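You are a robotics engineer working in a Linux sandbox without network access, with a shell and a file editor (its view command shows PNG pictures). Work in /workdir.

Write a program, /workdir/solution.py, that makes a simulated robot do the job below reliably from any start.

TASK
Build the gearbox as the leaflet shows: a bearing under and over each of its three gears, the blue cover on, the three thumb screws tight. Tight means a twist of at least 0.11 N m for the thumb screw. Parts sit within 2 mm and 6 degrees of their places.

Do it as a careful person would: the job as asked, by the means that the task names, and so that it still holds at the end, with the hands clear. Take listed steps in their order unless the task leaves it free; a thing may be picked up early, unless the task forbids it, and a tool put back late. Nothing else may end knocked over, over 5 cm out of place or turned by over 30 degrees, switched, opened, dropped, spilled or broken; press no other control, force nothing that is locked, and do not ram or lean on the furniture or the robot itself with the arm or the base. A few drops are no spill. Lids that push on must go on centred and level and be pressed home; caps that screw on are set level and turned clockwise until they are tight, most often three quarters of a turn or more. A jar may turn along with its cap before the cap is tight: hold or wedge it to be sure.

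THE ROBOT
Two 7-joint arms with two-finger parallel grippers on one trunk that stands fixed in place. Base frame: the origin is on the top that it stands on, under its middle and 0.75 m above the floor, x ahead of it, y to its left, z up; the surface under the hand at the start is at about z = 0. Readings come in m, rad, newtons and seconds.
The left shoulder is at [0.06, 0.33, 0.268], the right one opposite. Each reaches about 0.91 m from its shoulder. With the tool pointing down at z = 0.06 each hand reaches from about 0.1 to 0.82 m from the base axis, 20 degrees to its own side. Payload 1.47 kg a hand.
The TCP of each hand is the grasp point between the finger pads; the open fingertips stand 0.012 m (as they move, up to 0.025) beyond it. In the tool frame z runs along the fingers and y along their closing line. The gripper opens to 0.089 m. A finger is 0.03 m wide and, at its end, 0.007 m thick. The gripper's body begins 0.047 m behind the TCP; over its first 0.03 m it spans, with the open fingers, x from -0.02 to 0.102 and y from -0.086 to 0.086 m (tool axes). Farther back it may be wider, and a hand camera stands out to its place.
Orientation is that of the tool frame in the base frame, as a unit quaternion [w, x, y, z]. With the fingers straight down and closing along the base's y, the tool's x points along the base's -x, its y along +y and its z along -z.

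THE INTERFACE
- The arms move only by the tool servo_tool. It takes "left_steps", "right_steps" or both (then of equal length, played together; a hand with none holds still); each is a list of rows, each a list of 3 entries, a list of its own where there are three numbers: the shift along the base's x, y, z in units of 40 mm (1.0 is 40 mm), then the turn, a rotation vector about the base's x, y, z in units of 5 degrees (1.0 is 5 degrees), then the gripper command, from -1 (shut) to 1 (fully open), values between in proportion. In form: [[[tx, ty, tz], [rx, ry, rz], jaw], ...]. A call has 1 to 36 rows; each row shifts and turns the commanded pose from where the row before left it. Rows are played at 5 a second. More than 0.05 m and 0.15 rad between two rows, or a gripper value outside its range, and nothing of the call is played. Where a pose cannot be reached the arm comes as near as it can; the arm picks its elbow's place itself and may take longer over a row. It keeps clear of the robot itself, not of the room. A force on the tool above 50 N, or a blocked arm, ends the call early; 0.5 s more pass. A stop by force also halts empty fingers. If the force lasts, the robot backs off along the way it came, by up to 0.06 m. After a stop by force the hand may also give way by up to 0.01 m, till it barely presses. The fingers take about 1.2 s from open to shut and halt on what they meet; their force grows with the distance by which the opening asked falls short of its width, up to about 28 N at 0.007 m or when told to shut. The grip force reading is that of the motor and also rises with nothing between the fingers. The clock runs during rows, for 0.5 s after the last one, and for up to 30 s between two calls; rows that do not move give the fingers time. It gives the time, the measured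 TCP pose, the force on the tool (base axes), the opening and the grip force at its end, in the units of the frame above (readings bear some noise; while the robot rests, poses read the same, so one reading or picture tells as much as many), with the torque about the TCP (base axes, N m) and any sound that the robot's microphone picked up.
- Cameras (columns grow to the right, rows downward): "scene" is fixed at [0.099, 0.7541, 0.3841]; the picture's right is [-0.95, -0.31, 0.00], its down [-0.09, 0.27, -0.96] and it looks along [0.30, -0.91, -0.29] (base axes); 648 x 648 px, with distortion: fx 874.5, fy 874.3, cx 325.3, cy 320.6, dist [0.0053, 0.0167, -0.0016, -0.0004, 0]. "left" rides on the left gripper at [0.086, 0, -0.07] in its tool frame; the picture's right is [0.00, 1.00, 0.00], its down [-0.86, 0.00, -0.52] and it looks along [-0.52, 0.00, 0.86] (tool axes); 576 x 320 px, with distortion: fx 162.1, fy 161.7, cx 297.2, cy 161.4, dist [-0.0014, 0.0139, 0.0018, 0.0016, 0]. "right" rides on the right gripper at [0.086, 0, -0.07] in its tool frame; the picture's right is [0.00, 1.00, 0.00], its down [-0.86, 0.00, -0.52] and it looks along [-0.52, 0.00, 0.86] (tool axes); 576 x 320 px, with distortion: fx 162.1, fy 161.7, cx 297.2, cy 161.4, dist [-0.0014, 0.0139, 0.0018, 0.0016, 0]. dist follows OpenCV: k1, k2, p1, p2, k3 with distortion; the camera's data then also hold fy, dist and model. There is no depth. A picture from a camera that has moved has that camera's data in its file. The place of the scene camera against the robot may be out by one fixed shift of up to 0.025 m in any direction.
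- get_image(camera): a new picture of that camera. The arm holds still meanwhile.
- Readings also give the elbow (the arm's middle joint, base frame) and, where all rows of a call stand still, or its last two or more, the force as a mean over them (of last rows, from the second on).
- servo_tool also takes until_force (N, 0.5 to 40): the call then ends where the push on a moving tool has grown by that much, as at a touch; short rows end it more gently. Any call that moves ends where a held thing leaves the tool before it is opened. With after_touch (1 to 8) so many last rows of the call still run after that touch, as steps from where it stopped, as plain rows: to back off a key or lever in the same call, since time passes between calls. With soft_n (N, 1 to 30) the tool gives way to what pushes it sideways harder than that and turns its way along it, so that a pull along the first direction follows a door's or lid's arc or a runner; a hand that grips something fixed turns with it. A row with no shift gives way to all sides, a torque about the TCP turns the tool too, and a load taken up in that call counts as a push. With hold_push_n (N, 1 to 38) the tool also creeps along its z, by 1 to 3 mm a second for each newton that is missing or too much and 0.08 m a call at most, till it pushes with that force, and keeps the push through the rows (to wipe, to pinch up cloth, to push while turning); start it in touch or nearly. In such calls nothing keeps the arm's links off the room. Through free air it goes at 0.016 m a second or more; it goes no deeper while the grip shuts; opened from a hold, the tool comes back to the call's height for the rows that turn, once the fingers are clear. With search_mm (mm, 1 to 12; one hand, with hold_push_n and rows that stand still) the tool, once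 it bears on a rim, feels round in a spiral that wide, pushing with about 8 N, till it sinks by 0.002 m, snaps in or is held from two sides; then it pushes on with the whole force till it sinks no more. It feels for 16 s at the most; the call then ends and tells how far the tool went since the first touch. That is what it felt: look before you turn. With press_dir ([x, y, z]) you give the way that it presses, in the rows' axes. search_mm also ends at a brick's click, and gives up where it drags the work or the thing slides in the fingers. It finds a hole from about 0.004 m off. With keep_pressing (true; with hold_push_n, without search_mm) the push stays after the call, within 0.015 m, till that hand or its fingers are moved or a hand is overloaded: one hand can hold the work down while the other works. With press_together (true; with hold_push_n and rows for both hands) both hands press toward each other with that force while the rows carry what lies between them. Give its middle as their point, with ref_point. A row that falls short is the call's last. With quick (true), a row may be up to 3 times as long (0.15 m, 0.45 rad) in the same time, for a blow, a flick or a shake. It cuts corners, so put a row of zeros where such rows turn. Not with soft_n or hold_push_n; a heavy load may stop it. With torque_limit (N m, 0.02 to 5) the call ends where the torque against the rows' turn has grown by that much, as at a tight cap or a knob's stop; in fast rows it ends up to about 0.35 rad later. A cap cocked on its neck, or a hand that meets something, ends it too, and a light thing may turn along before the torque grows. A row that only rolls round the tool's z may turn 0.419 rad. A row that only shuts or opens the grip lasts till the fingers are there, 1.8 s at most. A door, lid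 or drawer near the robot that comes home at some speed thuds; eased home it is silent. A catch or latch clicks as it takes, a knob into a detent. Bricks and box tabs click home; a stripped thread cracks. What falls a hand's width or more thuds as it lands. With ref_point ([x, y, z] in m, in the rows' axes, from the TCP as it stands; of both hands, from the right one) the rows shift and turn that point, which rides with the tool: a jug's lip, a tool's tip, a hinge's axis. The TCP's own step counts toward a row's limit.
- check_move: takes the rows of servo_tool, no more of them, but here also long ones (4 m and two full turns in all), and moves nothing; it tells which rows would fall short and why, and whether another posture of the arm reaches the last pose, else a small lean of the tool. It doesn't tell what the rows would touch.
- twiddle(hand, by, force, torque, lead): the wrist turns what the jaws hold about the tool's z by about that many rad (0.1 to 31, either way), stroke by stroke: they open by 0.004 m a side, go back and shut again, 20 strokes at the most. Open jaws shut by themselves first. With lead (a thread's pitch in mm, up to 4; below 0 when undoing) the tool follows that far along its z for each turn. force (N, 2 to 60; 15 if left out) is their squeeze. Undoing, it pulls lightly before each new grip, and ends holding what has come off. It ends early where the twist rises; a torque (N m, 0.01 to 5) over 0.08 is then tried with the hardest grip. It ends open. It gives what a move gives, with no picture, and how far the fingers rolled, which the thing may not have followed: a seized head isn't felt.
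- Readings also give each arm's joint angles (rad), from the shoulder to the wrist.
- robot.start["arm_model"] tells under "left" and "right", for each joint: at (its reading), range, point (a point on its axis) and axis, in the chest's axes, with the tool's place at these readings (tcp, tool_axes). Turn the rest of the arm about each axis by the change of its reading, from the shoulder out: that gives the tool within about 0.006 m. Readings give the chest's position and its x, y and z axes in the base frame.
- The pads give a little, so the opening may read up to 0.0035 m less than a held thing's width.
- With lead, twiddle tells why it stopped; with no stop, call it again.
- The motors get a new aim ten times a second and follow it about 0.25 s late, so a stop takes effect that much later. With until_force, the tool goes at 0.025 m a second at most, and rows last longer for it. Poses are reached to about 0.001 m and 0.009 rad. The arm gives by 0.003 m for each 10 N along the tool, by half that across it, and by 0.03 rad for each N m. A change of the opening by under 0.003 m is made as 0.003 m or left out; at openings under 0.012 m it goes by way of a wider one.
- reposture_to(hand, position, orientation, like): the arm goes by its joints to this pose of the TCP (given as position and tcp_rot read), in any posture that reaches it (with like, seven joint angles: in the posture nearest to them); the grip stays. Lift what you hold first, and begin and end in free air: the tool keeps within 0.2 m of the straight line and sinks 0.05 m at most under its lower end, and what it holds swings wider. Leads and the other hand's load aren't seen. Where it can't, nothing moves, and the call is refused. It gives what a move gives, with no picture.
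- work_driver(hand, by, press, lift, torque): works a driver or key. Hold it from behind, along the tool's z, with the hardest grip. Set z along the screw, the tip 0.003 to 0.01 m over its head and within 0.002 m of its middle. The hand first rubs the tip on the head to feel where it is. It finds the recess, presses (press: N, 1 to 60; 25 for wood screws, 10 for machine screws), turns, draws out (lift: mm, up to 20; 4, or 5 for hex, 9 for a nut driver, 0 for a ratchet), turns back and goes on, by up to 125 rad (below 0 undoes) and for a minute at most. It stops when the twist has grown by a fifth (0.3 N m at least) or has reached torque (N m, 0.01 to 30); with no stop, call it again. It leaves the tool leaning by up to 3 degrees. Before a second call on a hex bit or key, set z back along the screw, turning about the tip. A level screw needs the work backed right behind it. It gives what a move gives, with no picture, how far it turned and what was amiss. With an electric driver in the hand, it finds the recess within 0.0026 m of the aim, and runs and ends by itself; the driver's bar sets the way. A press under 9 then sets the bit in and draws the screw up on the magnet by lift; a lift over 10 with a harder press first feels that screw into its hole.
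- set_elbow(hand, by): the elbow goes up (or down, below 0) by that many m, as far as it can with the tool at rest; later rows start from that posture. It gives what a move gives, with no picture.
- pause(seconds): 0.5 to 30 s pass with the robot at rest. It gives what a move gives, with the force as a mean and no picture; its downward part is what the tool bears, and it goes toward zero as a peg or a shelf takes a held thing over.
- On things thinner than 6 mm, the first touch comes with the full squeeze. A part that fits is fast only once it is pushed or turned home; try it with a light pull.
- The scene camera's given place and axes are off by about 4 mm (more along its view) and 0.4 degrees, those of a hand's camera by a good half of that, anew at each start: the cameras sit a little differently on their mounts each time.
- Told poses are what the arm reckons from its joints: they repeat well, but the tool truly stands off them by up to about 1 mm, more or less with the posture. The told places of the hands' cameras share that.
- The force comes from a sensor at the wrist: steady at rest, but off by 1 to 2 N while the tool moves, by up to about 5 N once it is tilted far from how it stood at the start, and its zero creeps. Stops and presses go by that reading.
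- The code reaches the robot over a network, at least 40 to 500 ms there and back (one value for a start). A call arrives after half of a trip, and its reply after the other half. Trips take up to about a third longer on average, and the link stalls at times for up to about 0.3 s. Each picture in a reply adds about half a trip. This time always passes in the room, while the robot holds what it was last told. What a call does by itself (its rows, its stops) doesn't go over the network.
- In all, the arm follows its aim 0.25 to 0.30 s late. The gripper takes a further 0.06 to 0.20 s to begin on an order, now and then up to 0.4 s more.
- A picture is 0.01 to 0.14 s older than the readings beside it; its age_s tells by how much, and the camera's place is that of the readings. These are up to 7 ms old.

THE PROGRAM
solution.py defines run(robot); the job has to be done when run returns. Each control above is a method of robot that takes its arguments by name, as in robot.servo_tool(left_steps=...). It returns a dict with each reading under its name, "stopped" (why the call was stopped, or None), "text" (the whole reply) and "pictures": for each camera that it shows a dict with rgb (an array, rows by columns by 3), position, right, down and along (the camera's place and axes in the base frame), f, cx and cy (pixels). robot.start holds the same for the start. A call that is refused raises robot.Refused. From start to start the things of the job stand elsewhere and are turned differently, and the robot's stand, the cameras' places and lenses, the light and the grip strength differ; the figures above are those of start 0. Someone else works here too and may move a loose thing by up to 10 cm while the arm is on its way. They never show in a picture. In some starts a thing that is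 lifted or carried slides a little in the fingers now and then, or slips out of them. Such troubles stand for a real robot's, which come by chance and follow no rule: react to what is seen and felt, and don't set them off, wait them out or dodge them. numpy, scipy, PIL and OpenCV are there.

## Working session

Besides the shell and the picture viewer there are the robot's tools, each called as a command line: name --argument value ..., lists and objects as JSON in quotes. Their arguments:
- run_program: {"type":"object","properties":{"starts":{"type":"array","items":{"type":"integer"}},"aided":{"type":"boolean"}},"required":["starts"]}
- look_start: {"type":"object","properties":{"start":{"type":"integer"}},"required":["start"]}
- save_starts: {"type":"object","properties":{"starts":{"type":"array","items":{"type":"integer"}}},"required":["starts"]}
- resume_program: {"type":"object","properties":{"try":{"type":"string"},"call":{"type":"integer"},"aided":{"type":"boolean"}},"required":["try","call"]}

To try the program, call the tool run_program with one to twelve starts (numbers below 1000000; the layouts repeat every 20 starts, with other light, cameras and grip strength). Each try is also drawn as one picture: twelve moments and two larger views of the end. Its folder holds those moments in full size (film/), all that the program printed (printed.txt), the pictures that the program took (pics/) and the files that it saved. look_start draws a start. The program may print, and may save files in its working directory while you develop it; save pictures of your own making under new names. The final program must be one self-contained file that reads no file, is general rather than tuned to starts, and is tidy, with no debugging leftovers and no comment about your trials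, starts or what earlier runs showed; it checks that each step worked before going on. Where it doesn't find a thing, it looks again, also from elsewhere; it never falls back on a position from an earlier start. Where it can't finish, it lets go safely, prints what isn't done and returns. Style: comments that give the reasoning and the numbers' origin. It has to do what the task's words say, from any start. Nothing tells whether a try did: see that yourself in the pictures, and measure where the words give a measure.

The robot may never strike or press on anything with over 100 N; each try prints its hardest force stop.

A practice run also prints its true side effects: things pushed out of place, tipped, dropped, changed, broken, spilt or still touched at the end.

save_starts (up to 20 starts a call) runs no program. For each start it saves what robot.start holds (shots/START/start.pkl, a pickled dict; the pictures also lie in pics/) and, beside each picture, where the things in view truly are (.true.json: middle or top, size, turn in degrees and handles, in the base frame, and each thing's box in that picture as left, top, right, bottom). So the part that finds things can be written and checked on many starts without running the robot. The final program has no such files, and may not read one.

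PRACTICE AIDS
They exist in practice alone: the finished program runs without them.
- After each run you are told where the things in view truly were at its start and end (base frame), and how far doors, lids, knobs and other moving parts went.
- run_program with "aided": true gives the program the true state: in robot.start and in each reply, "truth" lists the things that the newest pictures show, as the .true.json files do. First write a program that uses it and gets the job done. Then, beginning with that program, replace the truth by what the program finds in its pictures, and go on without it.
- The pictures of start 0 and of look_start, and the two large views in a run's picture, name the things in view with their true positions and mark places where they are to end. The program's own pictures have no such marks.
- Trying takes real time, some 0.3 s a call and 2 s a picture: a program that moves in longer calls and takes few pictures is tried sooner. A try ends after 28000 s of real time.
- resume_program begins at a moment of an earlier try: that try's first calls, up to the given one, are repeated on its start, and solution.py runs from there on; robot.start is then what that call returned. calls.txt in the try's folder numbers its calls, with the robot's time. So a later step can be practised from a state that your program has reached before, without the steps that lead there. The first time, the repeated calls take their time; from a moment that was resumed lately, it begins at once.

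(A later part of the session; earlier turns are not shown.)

```bash
cd /workdir && cat src/70_bench*
```

```text
# ------------------------------------------------------------------------------ the bench

NARROW = 14.0  # an opening at which the fingers hide little of the picture
# Stations from which each camera, 200 mm up, sees a strip 200 by 400 mm: a far lane on the arm's
# own side, and a lane near the robot on the other side, where this arm need not fold up.
SURVEY = ([(380, y, 130, 90) for y in (420, 335, 250, 165, 80, -5)]
          + [(190, y, 130, 90) for y in (40, -40, -120, -200, -280)])
KIT = ([SMALL_BEARING] * 4 + [LARGE_BEARING] * 2 + [SCREW] * 3
       + [IDLER_SHAFT, DIFF_GEAR, TOP_SHAFT, IDLER_GEAR, COVER])


class Bench:
    """The two arms, and what they have seen of the things before them."""

    def __init__(self, robot):
        self.robot = robot
        self.arms = [Arm(robot, "right"), Arm(robot, "left")]
        self.busy = None
        self.housing = Thing(LOWER_HALF, Pose())
        self.loose = []      # the Things that lie about
        self.done = []       # the Steps whose parts are in their places
        self.lost_at = None  # where a part was last missed
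        self.upset = False   # whether there has been a mishap since the built parts were last checked
        self.spent = []      # free places that have been used, not to try the same one over and over
        self.unfound = 0     # how many parts even the widest search has not turned up

    @property
    def built(self):
        return [Thing(step.shape, self.housing.pose @ step.place) for step in self.done]

    def things(self, but=None):
        return [thing for thing in [self.housing] + self.built + self.loose if thing is not but]

    def relief(self, but=None):
        return Relief(self.things(but))

    def use(self, arm):
        """Only one hand is over the board at a time."""
        if self.busy not in (None, arm):
            self.park(self.busy)
        self.busy = arm
        return arm

    def park(self, arm):
        if not any(arm.go_aloft(arm.parking(), self.relief()) for _ in range(3)):
            raise Stuck("the %s arm does not get out of the way" % arm.side)

    def find_board(self):
        """Finds the green rectangle from high above; its far side is the one toward the leaflet."""
        arm, other = self.arms
        other.play(other.sweep(other.pose, other.parking())[1:], NARROW)
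        self.busy = arm
        plane = np.stack(np.broadcast_arrays(np.arange(0, 800, 2.0)[:, None], np.arange(-600, 600, 2.0), MAT), -1)
        green = np.zeros(plane.shape[:2], np.uint8)
        for station in ((370, 0, 300, 180), (300, 120, 320, 180), (440, -120, 320, 180), (400, 0, 400, 120)):
            goal = arm.station(*station)
            arm.play(arm.sweep(arm.pose, goal)[1:] + [goal], NARROW)
            view = arm.snap()
            green |= sample(greenish(view.rgb) * view.free, view.project(plane)) > 0.5
            labels, count = ndimage.label(cv2.morphologyEx(green, cv2.MORPH_OPEN, np.ones((7, 7))))
            if count:
                largest = labels == 1 + np.argmax(np.bincount(labels.ravel())[1:])
                corners = cv2.boxPoints(cv2.minAreaRect(plane[largest][:, :2].astype(np.float32)))
                short, long = sorted((corners[1] - corners[0], corners[2] - corners[1]), key=np.linalg.norm)
                if np.all(abs(np.linalg.norm([short, long], axis=1) - 2 * BOARD_HALF) < 16):
                    board = Pose((*corners.mean(0), 0), turn(Z, bearing_of(short * np.sign(short[0]))))
                    arm.frame = other.frame = board.inverse()
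                    return
        raise Stuck("the parts board was not found")

    def calibrate_camera(self, arm):
        """Finds where the camera sits on the hand by turning the wrist; gives the pictures."""
        for height in (100.0, 120.0, 85.0):
            above, errors, axes, views = np.array([*DIFF_SEAT, height]), [], [], []
            for wrist in (45, 135, 225, 315)[::-arm.sign]:
                arm.error = np.zeros(6)
                arm.reach(Pose(above, upright_hand(arm.azimuth(above) + wrist)), self.relief(), 19.0)
                view = arm.look(rough=True)
                if view.registered:
                    errors.append(arm.pose_in(view).step_from(arm.frame @ arm.told))
                    axes.append(np.kron(np.eye(2), arm.pose.R))
                    views.append(view)
            arm.error = np.zeros(6)
            if len(views) > 2:
                # What turns along with the wrist is the mount's error; the rest is that of the board's place.
                J = np.vstack([np.hstack([np.eye(6), a[:, [0, 1, 3, 4]]]) for a in axes])
                solution = np.linalg.lstsq(J, np.concatenate(errors), rcond=None)[0]
                trace("calibration", solution, abs(J @ solution - np.concatenate(errors)).max())
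                if abs(J @ solution - np.concatenate(errors)).max() < 2:  # no picture is a grid square out
                    common, offset = np.split(solution, [6])
                    arm.mount = Pose().nudged(np.insert(offset, [2, 4], (-common[2], 0))) @ arm.mount
                    arm.frame = (arm.frame @ arm.told).nudged(common * (1, 1, 0, 0, 0, 1)) @ arm.told.inverse()
                    return views
        raise Stuck("the %s camera does not make out the mat's grid" % arm.side)

    def calibrate(self, arm):
        """Calibrates the camera, finds the lower half, and then the fingers' true height by
        touching the rim of its large pocket."""
        views = self.calibrate_camera(self.use(arm))
        self.housing.pose = fit(LOWER_HALF, self.housing.pose, views, (1.5, 1.5, 0), (0, 0, 1.5))
        if agreement(LOWER_HALF, self.housing.pose, views) < RECOGNISED:
            raise Stuck("the lower half is not between its pegs")
        touching = self.housing.pose((*DIFF_SEAT, POCKET_RIM + fingertip(19.0)))
        arm.travel(Pose(touching + Z * 7, upright_hand(90 * arm.sign)), self.relief())
        arm.look()
        arm.settle(Pose(touching + Z * 5, upright_hand(90 * arm.sign)), 0.7)
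        if not arm.feel_down(10):
            raise Stuck("the %s hand did not feel the lower half" % arm.side)
        arm.press_down(3)
        arm.error[2] = arm.height_error = touching[2] - arm.pose.p[2]
        arm.mount = arm.mount.moved(Z * arm.height_error)
        trace("touch", arm.side, arm.height_error, arm.reply[arm.side + "_force"])
        arm.shift(Z * 60, 20.0)

    def missing(self):
        wanted = list(KIT)
        for thing in self.built + self.loose:
            wanted.remove(thing.shape)
        return wanted

    def pictures(self, arm, tools, opening):
        relief = self.relief()
        return [arm.look() for tool in tools if self.use(arm).reach(tool, relief, opening)]

    def survey_views(self, arm, offset=(0, 0, 0, 0)):
        return self.pictures(arm, [arm.station(*np.add(station, offset)) for station in SURVEY], NARROW)

    def prepare(self):
        self.find_board()
        views = []
        for arm in self.arms:
            self.calibrate(arm)
            views += self.survey_views(arm)
        self.take_stock(views)

    def viewpoints(self, arm, point, count, height, spread, opening, relief):
        """The cost of seeing a point from several sides, and the hand's poses for that.  The point
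        is best seen between the open fingers; if need be the hand keeps farther off or higher up."""
        options, chosen, now = [], [], arm.polar(arm.pose)[6]
        for wrist, (ahead, aside, rise, cost) in itertools.product(range(30, 331, 15), (
                (15, 0, 0, 0), (2, 0, 25, 1.5), (-15, 0, 60, 4), (75, 0, 0, 3), (45, 70, 0, 4), (45, -70, 0, 4))):
            yaw = arm.azimuth(point) + wrist
            tool = Pose(point * (1, 1, 0) + turn(Z, yaw) @ (ahead, aside, height + rise), upright_hand(yaw))
            effort = strain(arm, tool)
            if effort < 16 and relief.headroom(tool(np.concatenate(hand_points(round(opening)))), TRAVEL_GAP) > 5:
                options.append((effort + cost + abs(wrist - now) / 100, wrist, tool))
        while options and len(chosen) < count:
            chosen.append(min(options, key=lambda o: o[0]))
            options = [o for o in options if abs(o[1] - chosen[-1][1]) >= spread and o[0] < chosen[0][0] + 12]
        chosen.sort(key=lambda o: o[1])
        if chosen and abs(chosen[0][1] - now) > abs(chosen[-1][1] - now):
            chosen.reverse()
        cost = (sum(o[0] for o in chosen) + 15 * (count - len(chosen))) / count + 1.5 * (arm is not self.busy)
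        return cost, arm, [o[2] for o in chosen]

    def close_views(self, point, count, height=95.0, spread=70.0, opening=70.0):
        relief, views = self.relief(), []
        offers = [self.viewpoints(arm, point, count, height, spread, opening, relief) for arm in self.arms]
        for _, arm, tools in sorted(offers, key=lambda o: o[0]):
            if len(views) < 2:
                views += self.pictures(arm, tools, opening)
        return views

    def review(self, views, but=None):
        """Forgets loose things that these pictures ought to show and do not: they have been moved."""
        for thing in [thing for thing in self.loose if thing is not but]:
            close = [view for view in views if np.linalg.norm(view.pose.p - thing.middle) < 270
                     and view.sees(thing.pose(thing.shape.skin)).mean() > 0.8]
            if len(close) > 1 and agreement(thing.shape, thing.pose, close) < 0.45 * thing.score:
                seen = fit(thing.shape, thing.pose, close, (1, 1, 0), 0)
                trace("review", thing.shape.name, thing.middle, thing.score, agreement(thing.shape, thing.pose, close), agreement(thing.shape, seen, close), len(close))
                if agreement(thing.shape, seen, close) < 0.45 * thing.score:
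                    self.loose.remove(thing)
                    self.lost_at = thing.middle

    def take_stock(self, views, near=None):
        """Adds the missing parts that the pictures show; faint ones, if a closer look bears them out."""
        mistaken = []
        for _ in range(3):
            wanted = self.missing()
            found = recognise(views, wanted, self.things(), mistaken, near)
            trace("stock", near, len(wanted), [v.call for v in views][::max(len(views) - 1, 1)], *[x for t in found if not on_post(t) for x in ("\n     ", t.shape.name, t.middle, t.pose.axis, t.score)])
            self.loose += found
            wrong = [thing for thing in found if thing.score < 0.53 and not self.examine(thing)]
            mistaken += wrong
            if not wrong:
                return

    def look_for(self, shape):
        """Searches round the place where something was lost, and then all over the bench, for
        this shape and for whatever else is missing, since that may lie in the hands' way."""
        def content():
            self.unfound = min(self.unfound, len(self.missing()))
            return len(self.missing()) == self.unfound and any(thing.shape is shape for thing in self.loose)

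        for offset in (None, (0, 0, 0, 0), (35, 40, -15, 25), (-25, -30, 40, -25)):
            if content():
                return
            if offset:
                views = [view for arm in sorted(self.arms, key=lambda arm: arm is not self.busy)
                         for view in self.survey_views(arm, offset)]
            elif self.lost_at is not None:
                views = self.close_views(self.lost_at, 6, 125.0, 45.0, NARROW)
            else:
                continue
            self.review(views)
            self.take_stock(views, None if offset else self.lost_at)
        self.unfound = len(self.missing())
        if not content():
            raise Stuck("no %s is to be found" % shape.name)

    def examine(self, thing):
        """Measures a loose thing from close by, or forgets it; gives whether it is there."""
        views = self.close_views(thing.middle, 3, max(80.0, thing.middle[2] + 55))
        self.review(views, thing)
        seen = Thing(thing.shape, thing.pose, 0.0)
        if on_post(thing):
            seen.pose = fit(thing.shape, thing.pose, views, (0.7, 0.7, 0), 0)
            seen.score = agreement(thing.shape, seen.pose, views)
        views, relief = among(views, self.things(thing)), self.relief(thing)
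        if seen.score < CLEAR_BEARING:
            seen = refine(thing.shape, thing.pose, views, relief)
        # Where it was clearly seen before, that speaks for it too; another pose has to do better.
        unmoved = np.linalg.norm(seen.middle - thing.middle) < 2.5
        there = seen.score > (np.clip(2 * RECOGNISED - thing.score, 0.3, RECOGNISED) if unmoved else RECOGNISED)
        if seen.score < 0.6 and thing.shape is not COVER and views:
            other = locate(thing.shape, thing.middle, ANY_TURN, views, relief, 14)
            if other.score > max(RECOGNISED, seen.score + 0.05 * there):
                seen, there = other, True
        trace("examined", thing.shape.name, seen.middle, seen.pose.axis, seen.score, there, "moved", np.linalg.norm(seen.middle - thing.middle), [v.call for v in views])
        if there:
            thing.pose, thing.score = seen.pose, seen.score
        else:
            self.loose.remove(thing)
        return there

    def find(self, shape):
        """A loose part of this shape, freshly measured.  One that has fallen comes first."""
        examined = []
        for _ in range(8):
            self.look_for(shape)
            thing = min((thing for thing in self.loose if thing.shape is shape),
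                        key=lambda thing: np.linalg.norm(thing.middle) + 500 * on_post(thing))
            if thing in examined:
                return thing
            if self.examine(thing):
                examined.append(thing)
            else:
                self.lost_at = thing.middle
        raise Stuck("the %s is never where it was seen" % shape.name)


def on_post(thing):
    return thing.shape in (SMALL_BEARING, LARGE_BEARING) and any(
        np.linalg.norm(thing.pose.p - (*post, POST_TOP)) < 2 for post in SMALL_POSTS + LARGE_POSTS)
```

```bash
cd /workdir && cat src/80_handling*
```

```text
# ------------------------------------------------------------------------------- handling

class Plan:
    """One arm's way to take a thing, seen at `pose`, and to bring it to its goal."""

    def __init__(self, arm, grip, pose, opening, pick, place):
        self.arm, self.grip, self.pose, self.opening, self.pick, self.place = arm, grip, pose, opening, pick, place


def hover(tool, opening, top):
    """The pose backed off from `tool` until the fingers are above the height `top`."""
    lowest = tool(hand_points(round(opening))[0])[:, 2].min()
    return tool.moved(approach(tool) * max(top - lowest, 0) / approach(tool)[2])


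def picks_for(grip, shape, pose, relief):
    """Where the hand can take a part with this grip: cost, opening and pose of the hand."""
    for spin in (0,) if shape is COVER else level_spin(pose) + np.arange(0, 360, 15):
        tool = grip.tool(pose, spin)
        lean, roll = angle_between(tool.axis, -Z), abs(angle_between(tool.R[:, 1], Z) - 90)
        for gap in (5.0, 2.5) if lean < 72 and roll < 35 else ():
            room = hand_room(tool, grip.opening(gap), relief)
            if room:
                yield 4 - 2 * room + 2 * (gap < 5) + (lean / 40) ** 2 + (roll / 12) ** 2, grip.opening(gap), tool
                break


def ways_to_move(bench, thing, families, placings, relief):
    """Plans, with their costs, that take `thing` with a grip out of one of the families and bring
    it to one of the hand poses that placings(grip) offers."""
    shape = thing.shape
    poses = [thing.pose] + [thing.pose @ Pose(2 * shape.middle, HAND_DOWN)] * shape.reversible
    for pose, family in itertools.product(poses, families):
        for grip in family:
            picks = list(picks_for(grip, shape, pose, relief))
            places = list(placings(grip)) if picks else []
            for arm in bench.arms if places else ():
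                ends = [(cost + strain(arm, tool), arm.polar(tool)[6], tool) for cost, tool in places]
                for cost, opening, pick in picks:
                    cost += grip.cost + strain(arm, pick) + (arm is not bench.busy)
                    cost += 4 * sum(abs(np.sum(pick.R * other.R)) > 2.7 for other in thing.failed)
                    wrist = arm.polar(pick)[6]
                    ranked = sorted(((cost + c + abs(w - wrist) / 150, tool) for c, w, tool in ends), key=lambda o: o[0])
                    yield from ((c, Plan(arm, grip, pose, opening, pick, tool)) for c, tool in ranked[:6:2])
            if places:
                break


def plan_move(bench, thing, families, placings):
    """The easiest of those ways that an arm can follow; None if there is none."""
    relief, top, failed = bench.relief(thing), thing.pose(thing.shape.skin)[:, 2].max(), []
    options = sorted(ways_to_move(bench, thing, families, placings, relief), key=lambda o: o[0])

    for cost, plan in options:
        arm, before = plan.arm, [other for other in failed if other.arm is plan.arm]
        if cost > OUT_OF_REACH or len(before) == 30 or any(
                np.sum(other.pick.R * plan.pick.R) > 2.85 and np.sum(other.place.R * plan.place.R) > 2.7 for other in before):
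            continue
        above, load = hover(plan.pick, plan.opening, top + 8), Thing(thing.shape, plan.pick.inverse() @ plan.pose)
        way = [above] + straight(above, plan.pick) + arm.route(plan.pick, plan.place, relief, plan.opening, load)
        if arm.suits(way, relief) and bench.use(arm).stage(way, relief, plan.opening):
            trace("plan", thing.shape.name, plan.arm.side, cost, len(failed), "pick", lean_and_yaw(plan.pick.R), "place", lean_and_yaw(plan.place.R), plan.opening, plan.grip.width, plan.grip.held(plan.grip.at))
            return plan
        failed.append(plan)
    trace("no plan", thing.shape.name, len(options), len(failed))
    return None


def centred(shape, grip, pose):
    """What a part's pose in the hand becomes as the pads close on it and square it up."""
    if shape is COVER or grip.endwise:  # the pads lie on flat faces
        normal = pose.R[:, 2 * grip.endwise]
        square = swing(normal, Y * np.sign(normal[1]))
    else:
        square = swing(pose.axis, pose.axis * (1, 0, 1))
    return Pose(pose(grip.at) * (1, 0, 1), square @ pose.R) @ Pose(-grip.at)


def take(bench, thing, plan):
    """Picks a thing up; it is then the arm's load."""
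    arm, shape = plan.arm, thing.shape
    above = hover(plan.pick, plan.opening, thing.pose(shape.skin)[:, 2].max() + 8)
    thing.failed.append(plan.pick)  # unless it is gone from here by the end
    if not arm.travel(above, bench.relief(), plan.opening):
        raise Setback("the hand did not get to the %s" % shape.name)
    views = [arm.look()]
    if not on_post(thing):
        views = among(views, bench.things(thing))
    still = fit(shape, thing.pose, views, (1, 1, 0), 0)
    trace("take", shape.name, still.p - thing.pose.p, agreement(shape, still, views), thing.score, views[0].registered)
    if agreement(shape, still, views) < 0.4 * thing.score or np.linalg.norm(still.p - thing.pose.p) > 2.5:
        raise Setback("the %s has moved" % shape.name)
    arm.settle(above, 0.7)
    way = plan.pick.p - above.p
    if arm.play(straight(arm.pose, plan.pick.moved(-unit(way) * 2), 2.5), until_force=5):
        arm.shift(above.p - arm.pose.p)
        raise Setback("the fingers met something beside the %s" % shape.name)
    arm.settle(plan.pick, 0.4)
    arm.set_opening(0)
    trace("gripped", arm.opening, arm.pose.step_from(plan.pick)[:3], arm.reply[arm.side + "_force"])
    if not -2.5 < arm.opening - plan.grip.width < 2.5:
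        arm.set_opening(max(plan.opening, arm.opening + 4))
        arm.shift(-way)
        raise Setback("the fingers did not close on the %s as they should" % shape.name)
    bench.loose.remove(thing)
    arm.load = Thing(shape, centred(shape, plan.grip, arm.pose.inverse() @ plan.pose))
    arm.grip, arm.gripped = plan.grip, arm.opening
    arm.shift(Z * 12, 3.0)


def measure_load(arm, view):
    """Sees whether the part has slid down in the fingers.  Too little of a screw shows to tell."""
    shape, tool = arm.load.shape, arm.pose_in(view)
    expected = tool @ arm.load.pose
    slid = fit(shape, expected, [view], (0.4, 0.1, 2.5), (0.1, 2.0, 0.1), tool.R)
    trace("load", shape.name, arm.opening, np.array([agreement(shape, pose, [view]) for pose in (expected, slid)]), ((tool.inverse() @ slid @ Pose(arm.grip.at)).step_from(arm.load.pose @ Pose(arm.grip.at)) * (1, 1, 1, 57, 57, 57))[[0, 2, 4]], view.registered)
    LOG['notes'].append(dict(k='load', call=view.call, shape=shape.name, tool=_P(tool), load=_P(arm.load.pose), at=arm.grip.at))
    if shape is not SCREW and agreement(shape, slid, [view]) > max(0.35, agreement(shape, expected, [view]) + 0.09):
        arm.load.pose = tool.inverse() @ slid


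def let_go(arm, top):
    """Opens the fingers a little and draws them up clear of the height `top`."""
    arm.set_opening(arm.grip.opening(2.5))
    arm.load = None
    arm.shift(hover(arm.pose, arm.opening, top + 10).p - arm.pose.p, 5.0)


def free_spots(relief, near, count, spent=()):
    """The nearest few places on the mat that have 36 mm of room all round, away from the spent ones."""
    cells = np.array(list(itertools.product(range(-100, 101, 20), range(-220, 221, 20), [MAT])))
    around = np.concatenate([on_circle(np.arange(0, 360, 10)) * r for r in (0, 8, 16, 24, 32)])
    found = []
    for cell in sorted(cells[relief.headroom(cells[:, None] + around, 4) > -0.5], key=lambda c: np.linalg.norm(c - near)):
        if all(np.linalg.norm(cell - other) > 90 for other in found) and all(np.linalg.norm(cell - other) > 35 for other in spent):
            found.append(cell)
    return found[:count]


def release_tilts(thing):
    """How far from upright a part may be let go, and still end up fit to be taken."""
    if thing.shape is SCREW:
        return 90, 105  # its head is the heavy end: it lies, or stands on that
    if thing.shape is TOP_SHAFT and thing.tilt > 120:
        return 50, 75, 100  # upside down, it is turned over in two goes
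    return (0,) if thing.shape in (IDLER_SHAFT, TOP_SHAFT, COVER) else (0, 20, 40, 55)


def resting_places(thing, tilts, held, opening, spots, relief, outlook):
    """Hand poses, with their costs, at which a part held like this just touches a spot at one of the tilts.
    outlook(spot, heading) is the cost of going on from there; a part that stands has no heading."""
    endwise = abs(held.axis[1]) > 0.7
    if endwise:  # it is let go lying, or, if it is a disc, tipped so that it falls flat
        tilts = (50,) if thing.shape.length < 15 else (90,)
    for tilt, sign in itertools.product(tilts, (1, -1)):
        R = (turn(X, sign * (90 - tilt)) if endwise else turn(Y, sign * tilt) @ swing(HAND_DOWN @ held.axis, Z)) @ HAND_DOWN
        middle, skin = held(thing.shape.middle) @ R.T, held(thing.shape.skin) @ R.T
        tool = Pose(-np.r_[middle[:2], skin[:, 2].min()], R)
        lean, lowest = angle_between(tool.axis, -Z), tool(np.concatenate(hand_points(round(opening))))[:, 2].min()
        if lean < 72 and (tilt or sign > 0):
            for spot, yaw in itertools.product([s for s in spots if s[2] + lowest > MAT + 1], range(0, 360, 30)):
                place = Pose(spot, turn(Z, yaw)) @ tool
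                if hand_room(place, opening, relief):
                    heading = round(bearing_of(place.R @ held.axis) / 30) * 30 if tilt > 60 else None
                    yield (abs(tilt - tilts[0]) / 12 + (lean / 40) ** 2 + np.linalg.norm(spot - thing.middle) / 150
                           + outlook(tuple(spot), heading), place)


def set_down(bench, arm, place, by_feel=16):
    """Puts the load down, the last mm by feel; it is then a loose thing again."""
    if not arm.travel(place.moved(Z * by_feel), bench.relief()):
        raise Setback("the hand did not get to a free place")
    arm.look()
    arm.settle(place.moved(Z * by_feel), 0.7)
    if not arm.feel_down(by_feel - 3, 3.0, 2.0):  # the fingers themselves keep off the mat
        arm.feel_down(min(16, arm.pose(hand_points(round(arm.opening))[0])[:, 2].min() - MAT - 0.7), 2.5)
    thing = Thing(arm.load.shape, arm.pose @ arm.load.pose)
    let_go(arm, thing.pose(thing.shape.skin)[:, 2].max())
    bench.loose.append(thing)


def lay_aside(bench, arm):
    """Gets rid of a load that could not be put in, so that it can be taken afresh.  It may hang
    lower than is thought, by as much as the longest part."""
    relief, thing = bench.relief(), Thing(arm.load.shape, arm.pose @ arm.load.pose)
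    spots = free_spots(relief, thing.middle, 3)
    tilts = (*release_tilts(thing), angle_between(thing.pose.axis, Z))
    places = resting_places(thing, tilts, arm.load.pose, arm.grip.opening(2.5), spots, relief, lambda *_: 0)
    ranked = sorted(places, key=lambda o: o[0] + strain(arm, o[1]) + np.linalg.norm(o[1].step_from(arm.pose)[3:]))
    for _, place in ranked[:12]:
        if arm.can_follow(arm.route(arm.pose, place, relief, arm.opening, arm.load), relief):
            return set_down(bench, arm, place, TOP_SHAFT.length)
    raise Stuck("there is no place to put the %s down" % thing.shape.name)


def rearrange(bench, thing, families, placings):
    """Brings a part that lies badly to a free place, the right way up or nearer to it, and so that
    it is then easy to bring to one of the placings.  Gives whether the hands could get at it."""
    shape, relief = thing.shape, bench.relief(thing)
    spots = free_spots(relief, thing.middle, 5, bench.spent[-4:])

    @functools.lru_cache(None)
    def outlook(spot, heading):
        lying = max(rest for rest in shape.rests if rest < 120)
        R = np.eye(3) if heading is None else turn(Z, heading) @ turn(Y, lying)
        pose = Pose(spot - Z * ((shape.skin - shape.middle) @ R[2]).min(), R) @ Pose(-shape.middle)
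        ways = ways_to_move(bench, Thing(shape, pose), families, placings, relief)
        return 0.7 * min([15] + [cost for cost, _ in ways])

    for tilts in (release_tilts(thing), [angle_between(thing.pose.axis, Z)]):  # if need be, just as it lies
        plan = plan_move(bench, thing, families + any_grips(shape), lambda grip: resting_places(
            thing, tilts, grip.held, grip.opening(2.5), spots, relief, outlook))
        if plan:
            take(bench, thing, plan)
            bench.spent.append(min(spots, key=lambda spot: np.linalg.norm(spot - plan.place.p)))
            set_down(bench, plan.arm, plan.place)
            return True
    return False


def make_room(bench, thing):
    """Clears away a part that lies close by one that the hands cannot get at; gives whether it could."""
    return any(not bench.examine(other) or rearrange(bench, other, [], None)
               for other in sorted(bench.loose, key=lambda other: np.linalg.norm(other.middle - thing.middle))
               if other is not thing and np.linalg.norm(other.middle - thing.middle) < (100 if other.shape is COVER else 50))


def drag_clear(bench, thing):
    """Draws a part that cannot be gripped toward open ground, under the shut fingertips."""
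    relief, skin, options = bench.relief(thing), thing.pose(thing.shape.skin), []
    top = skin[skin[:, 2] > skin[:, 2].max() - 1].mean(0) + Z * fingertip(0)
    for heading in range(0, 360, 30):
        way = on_circle(heading) * 25
        # How deep it would run into something on the way, and how crowded it is at the end.
        cost = sum(weight * np.clip(-relief.headroom(skin[:, None] + way * part, margin), 0, 10).mean()
                   for weight, part, margin in ((6, 0.3, 0), (3, 0.6, 0), (2, 1, 12)))
        cost += 6 * sum(abs(wrap(heading - earlier)) < 50 for earlier in thing.dragged)
        for yaw, aside in itertools.product(range(0, 360, 30), (0, -11, 11)):
            tool = Pose(top + on_circle(yaw) * aside, upright_hand(yaw))
            if all(hand_room(tool.moved(way * part), 0, relief) for part in (0, 0.5, 1)):
                options += [(cost + abs(aside) / 5 + strain(arm, tool), arm, tool, heading) for arm in bench.arms]
    for cost, arm, tool, heading in sorted(options, key=lambda o: o[0])[:6]:
        if cost < OUT_OF_REACH and bench.use(arm).reach(tool.moved(Z * 12), bench.relief(), 0):
            trace("drag", thing.shape.name, arm.side, cost, tool.p, lean_and_yaw(tool.R), heading)
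            thing.dragged.append(heading)
            arm.look()
            arm.settle(tool.moved(Z * 6), 0.7)
            if arm.feel_down(9, 2.5):
                arm.press_down(3, along=on_circle(heading) * 25)
            arm.shift(Z * 25)
            raise Setback("the %s had to be dragged" % thing.shape.name)
    raise Setback("the hands cannot get at the %s" % thing.shape.name)


def plan_or_prepare(bench, thing, families, placings):
    """A plan to bring a part to one of the placings.  If there is none as it lies, the part, or
    what is in the way, is moved instead.  The tilt of a part that leans on something is too
    uncertain to go by, so that is always laid level first."""
    plan = thing.rests_level() and plan_move(bench, thing, families, placings)
    if not (plan or rearrange(bench, thing, families, placings) or make_room(bench, thing)):
        drag_clear(bench, thing)
    return plan


# A lying shaft is taken at its upper end with a corner of the pads, so that the hand leans one way
# as it picks the shaft up and the other way as it stands it down.
UPENDING = {IDLER_SHAFT: [[Grip(9.6, Z * 19, 2.5, 12, -60)]],
            TOP_SHAFT: [[Grip(6.4, Z * 36.5, 5.5, -10, 30)], [Grip(6.4, Z * 36.5, 2.5, -12, 45)]]}


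def stand_up(bench, shaft):
    relief = bench.relief(shaft)
    if shaft.shape is IDLER_SHAFT:  # it is shorter than the pads are wide, so it needs a pedestal
        tops = np.array([(*sleeve, SLEEVE_TOP) for sleeve in SLEEVES])
        spots = tops[relief.headroom(tops[:, None], 4) > -0.5]
    else:
        spots = free_spots(relief, shaft.middle, 6)
    placings = functools.lru_cache(None)(lambda grip: list(
        resting_places(shaft, (0,), grip.held, grip.opening(2.5), spots, relief, lambda *_: 0)))
    plan = plan_or_prepare(bench, shaft, UPENDING[shaft.shape], placings)
    if plan:
        take(bench, shaft, plan)
        set_down(bench, plan.arm, plan.place)


def feel_home(arm, goal, engaged, slack):
    """Lowers the load onto its seat, the hand to `goal`; they first meet `engaged` mm higher.
    Gives whether it got to within `slack` mm of there."""
    def short():
        return arm.pose.p[2] - goal.p[2]

    def show(tag):
        trace("  feel", tag, arm.pose.p - goal.p, arm.reply[arm.side + "_force"], arm.opening)

    arm.settle(goal.moved(Z * short()), 0.5)
    if not arm.feel_down(short() - engaged - 2.5, pace=2.5):
        arm.settle(goal.moved(Z * (engaged + 2.5)), 0.3)
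    show("start")
    for force, options in ((0, {}), (5, {}), (8, {"search_mm": 3}), (8, {"search_mm": 4})):
        if force:
            arm.press_down(force, **options)
            show((force, options))
        if short() > 0.7:
            arm.feel_down(short() + 1)
            show("down")
        if short() < (slack if force else 1.0):
            return True
    return False


def probe_home(arm, goal, engaged, slack):
    """The same for a screw, which would swivel between the pads' corners if it were pressed.
    If it has swivelled or slid already, its tip is off to either side of the closing line."""
    across = unit(np.cross(goal.R[:, 1], Z))
    for off in (0, 1, -1, 2, -2, 3, -3):
        arm.settle(Pose((*arm.pose.p[:2], goal.p[2] + engaged + 3), goal.R), 1.0)
        arm.settle(goal.moved(across * off + Z * (engaged + 3)), 0.3)
        arm.feel_down(engaged + 4, 2.5)
        trace("  feel probe", off, arm.pose.p - goal.p, arm.reply[arm.side + "_force"], arm.opening)
        if arm.pose.p[2] - goal.p[2] < slack:
            return True
    return False
```

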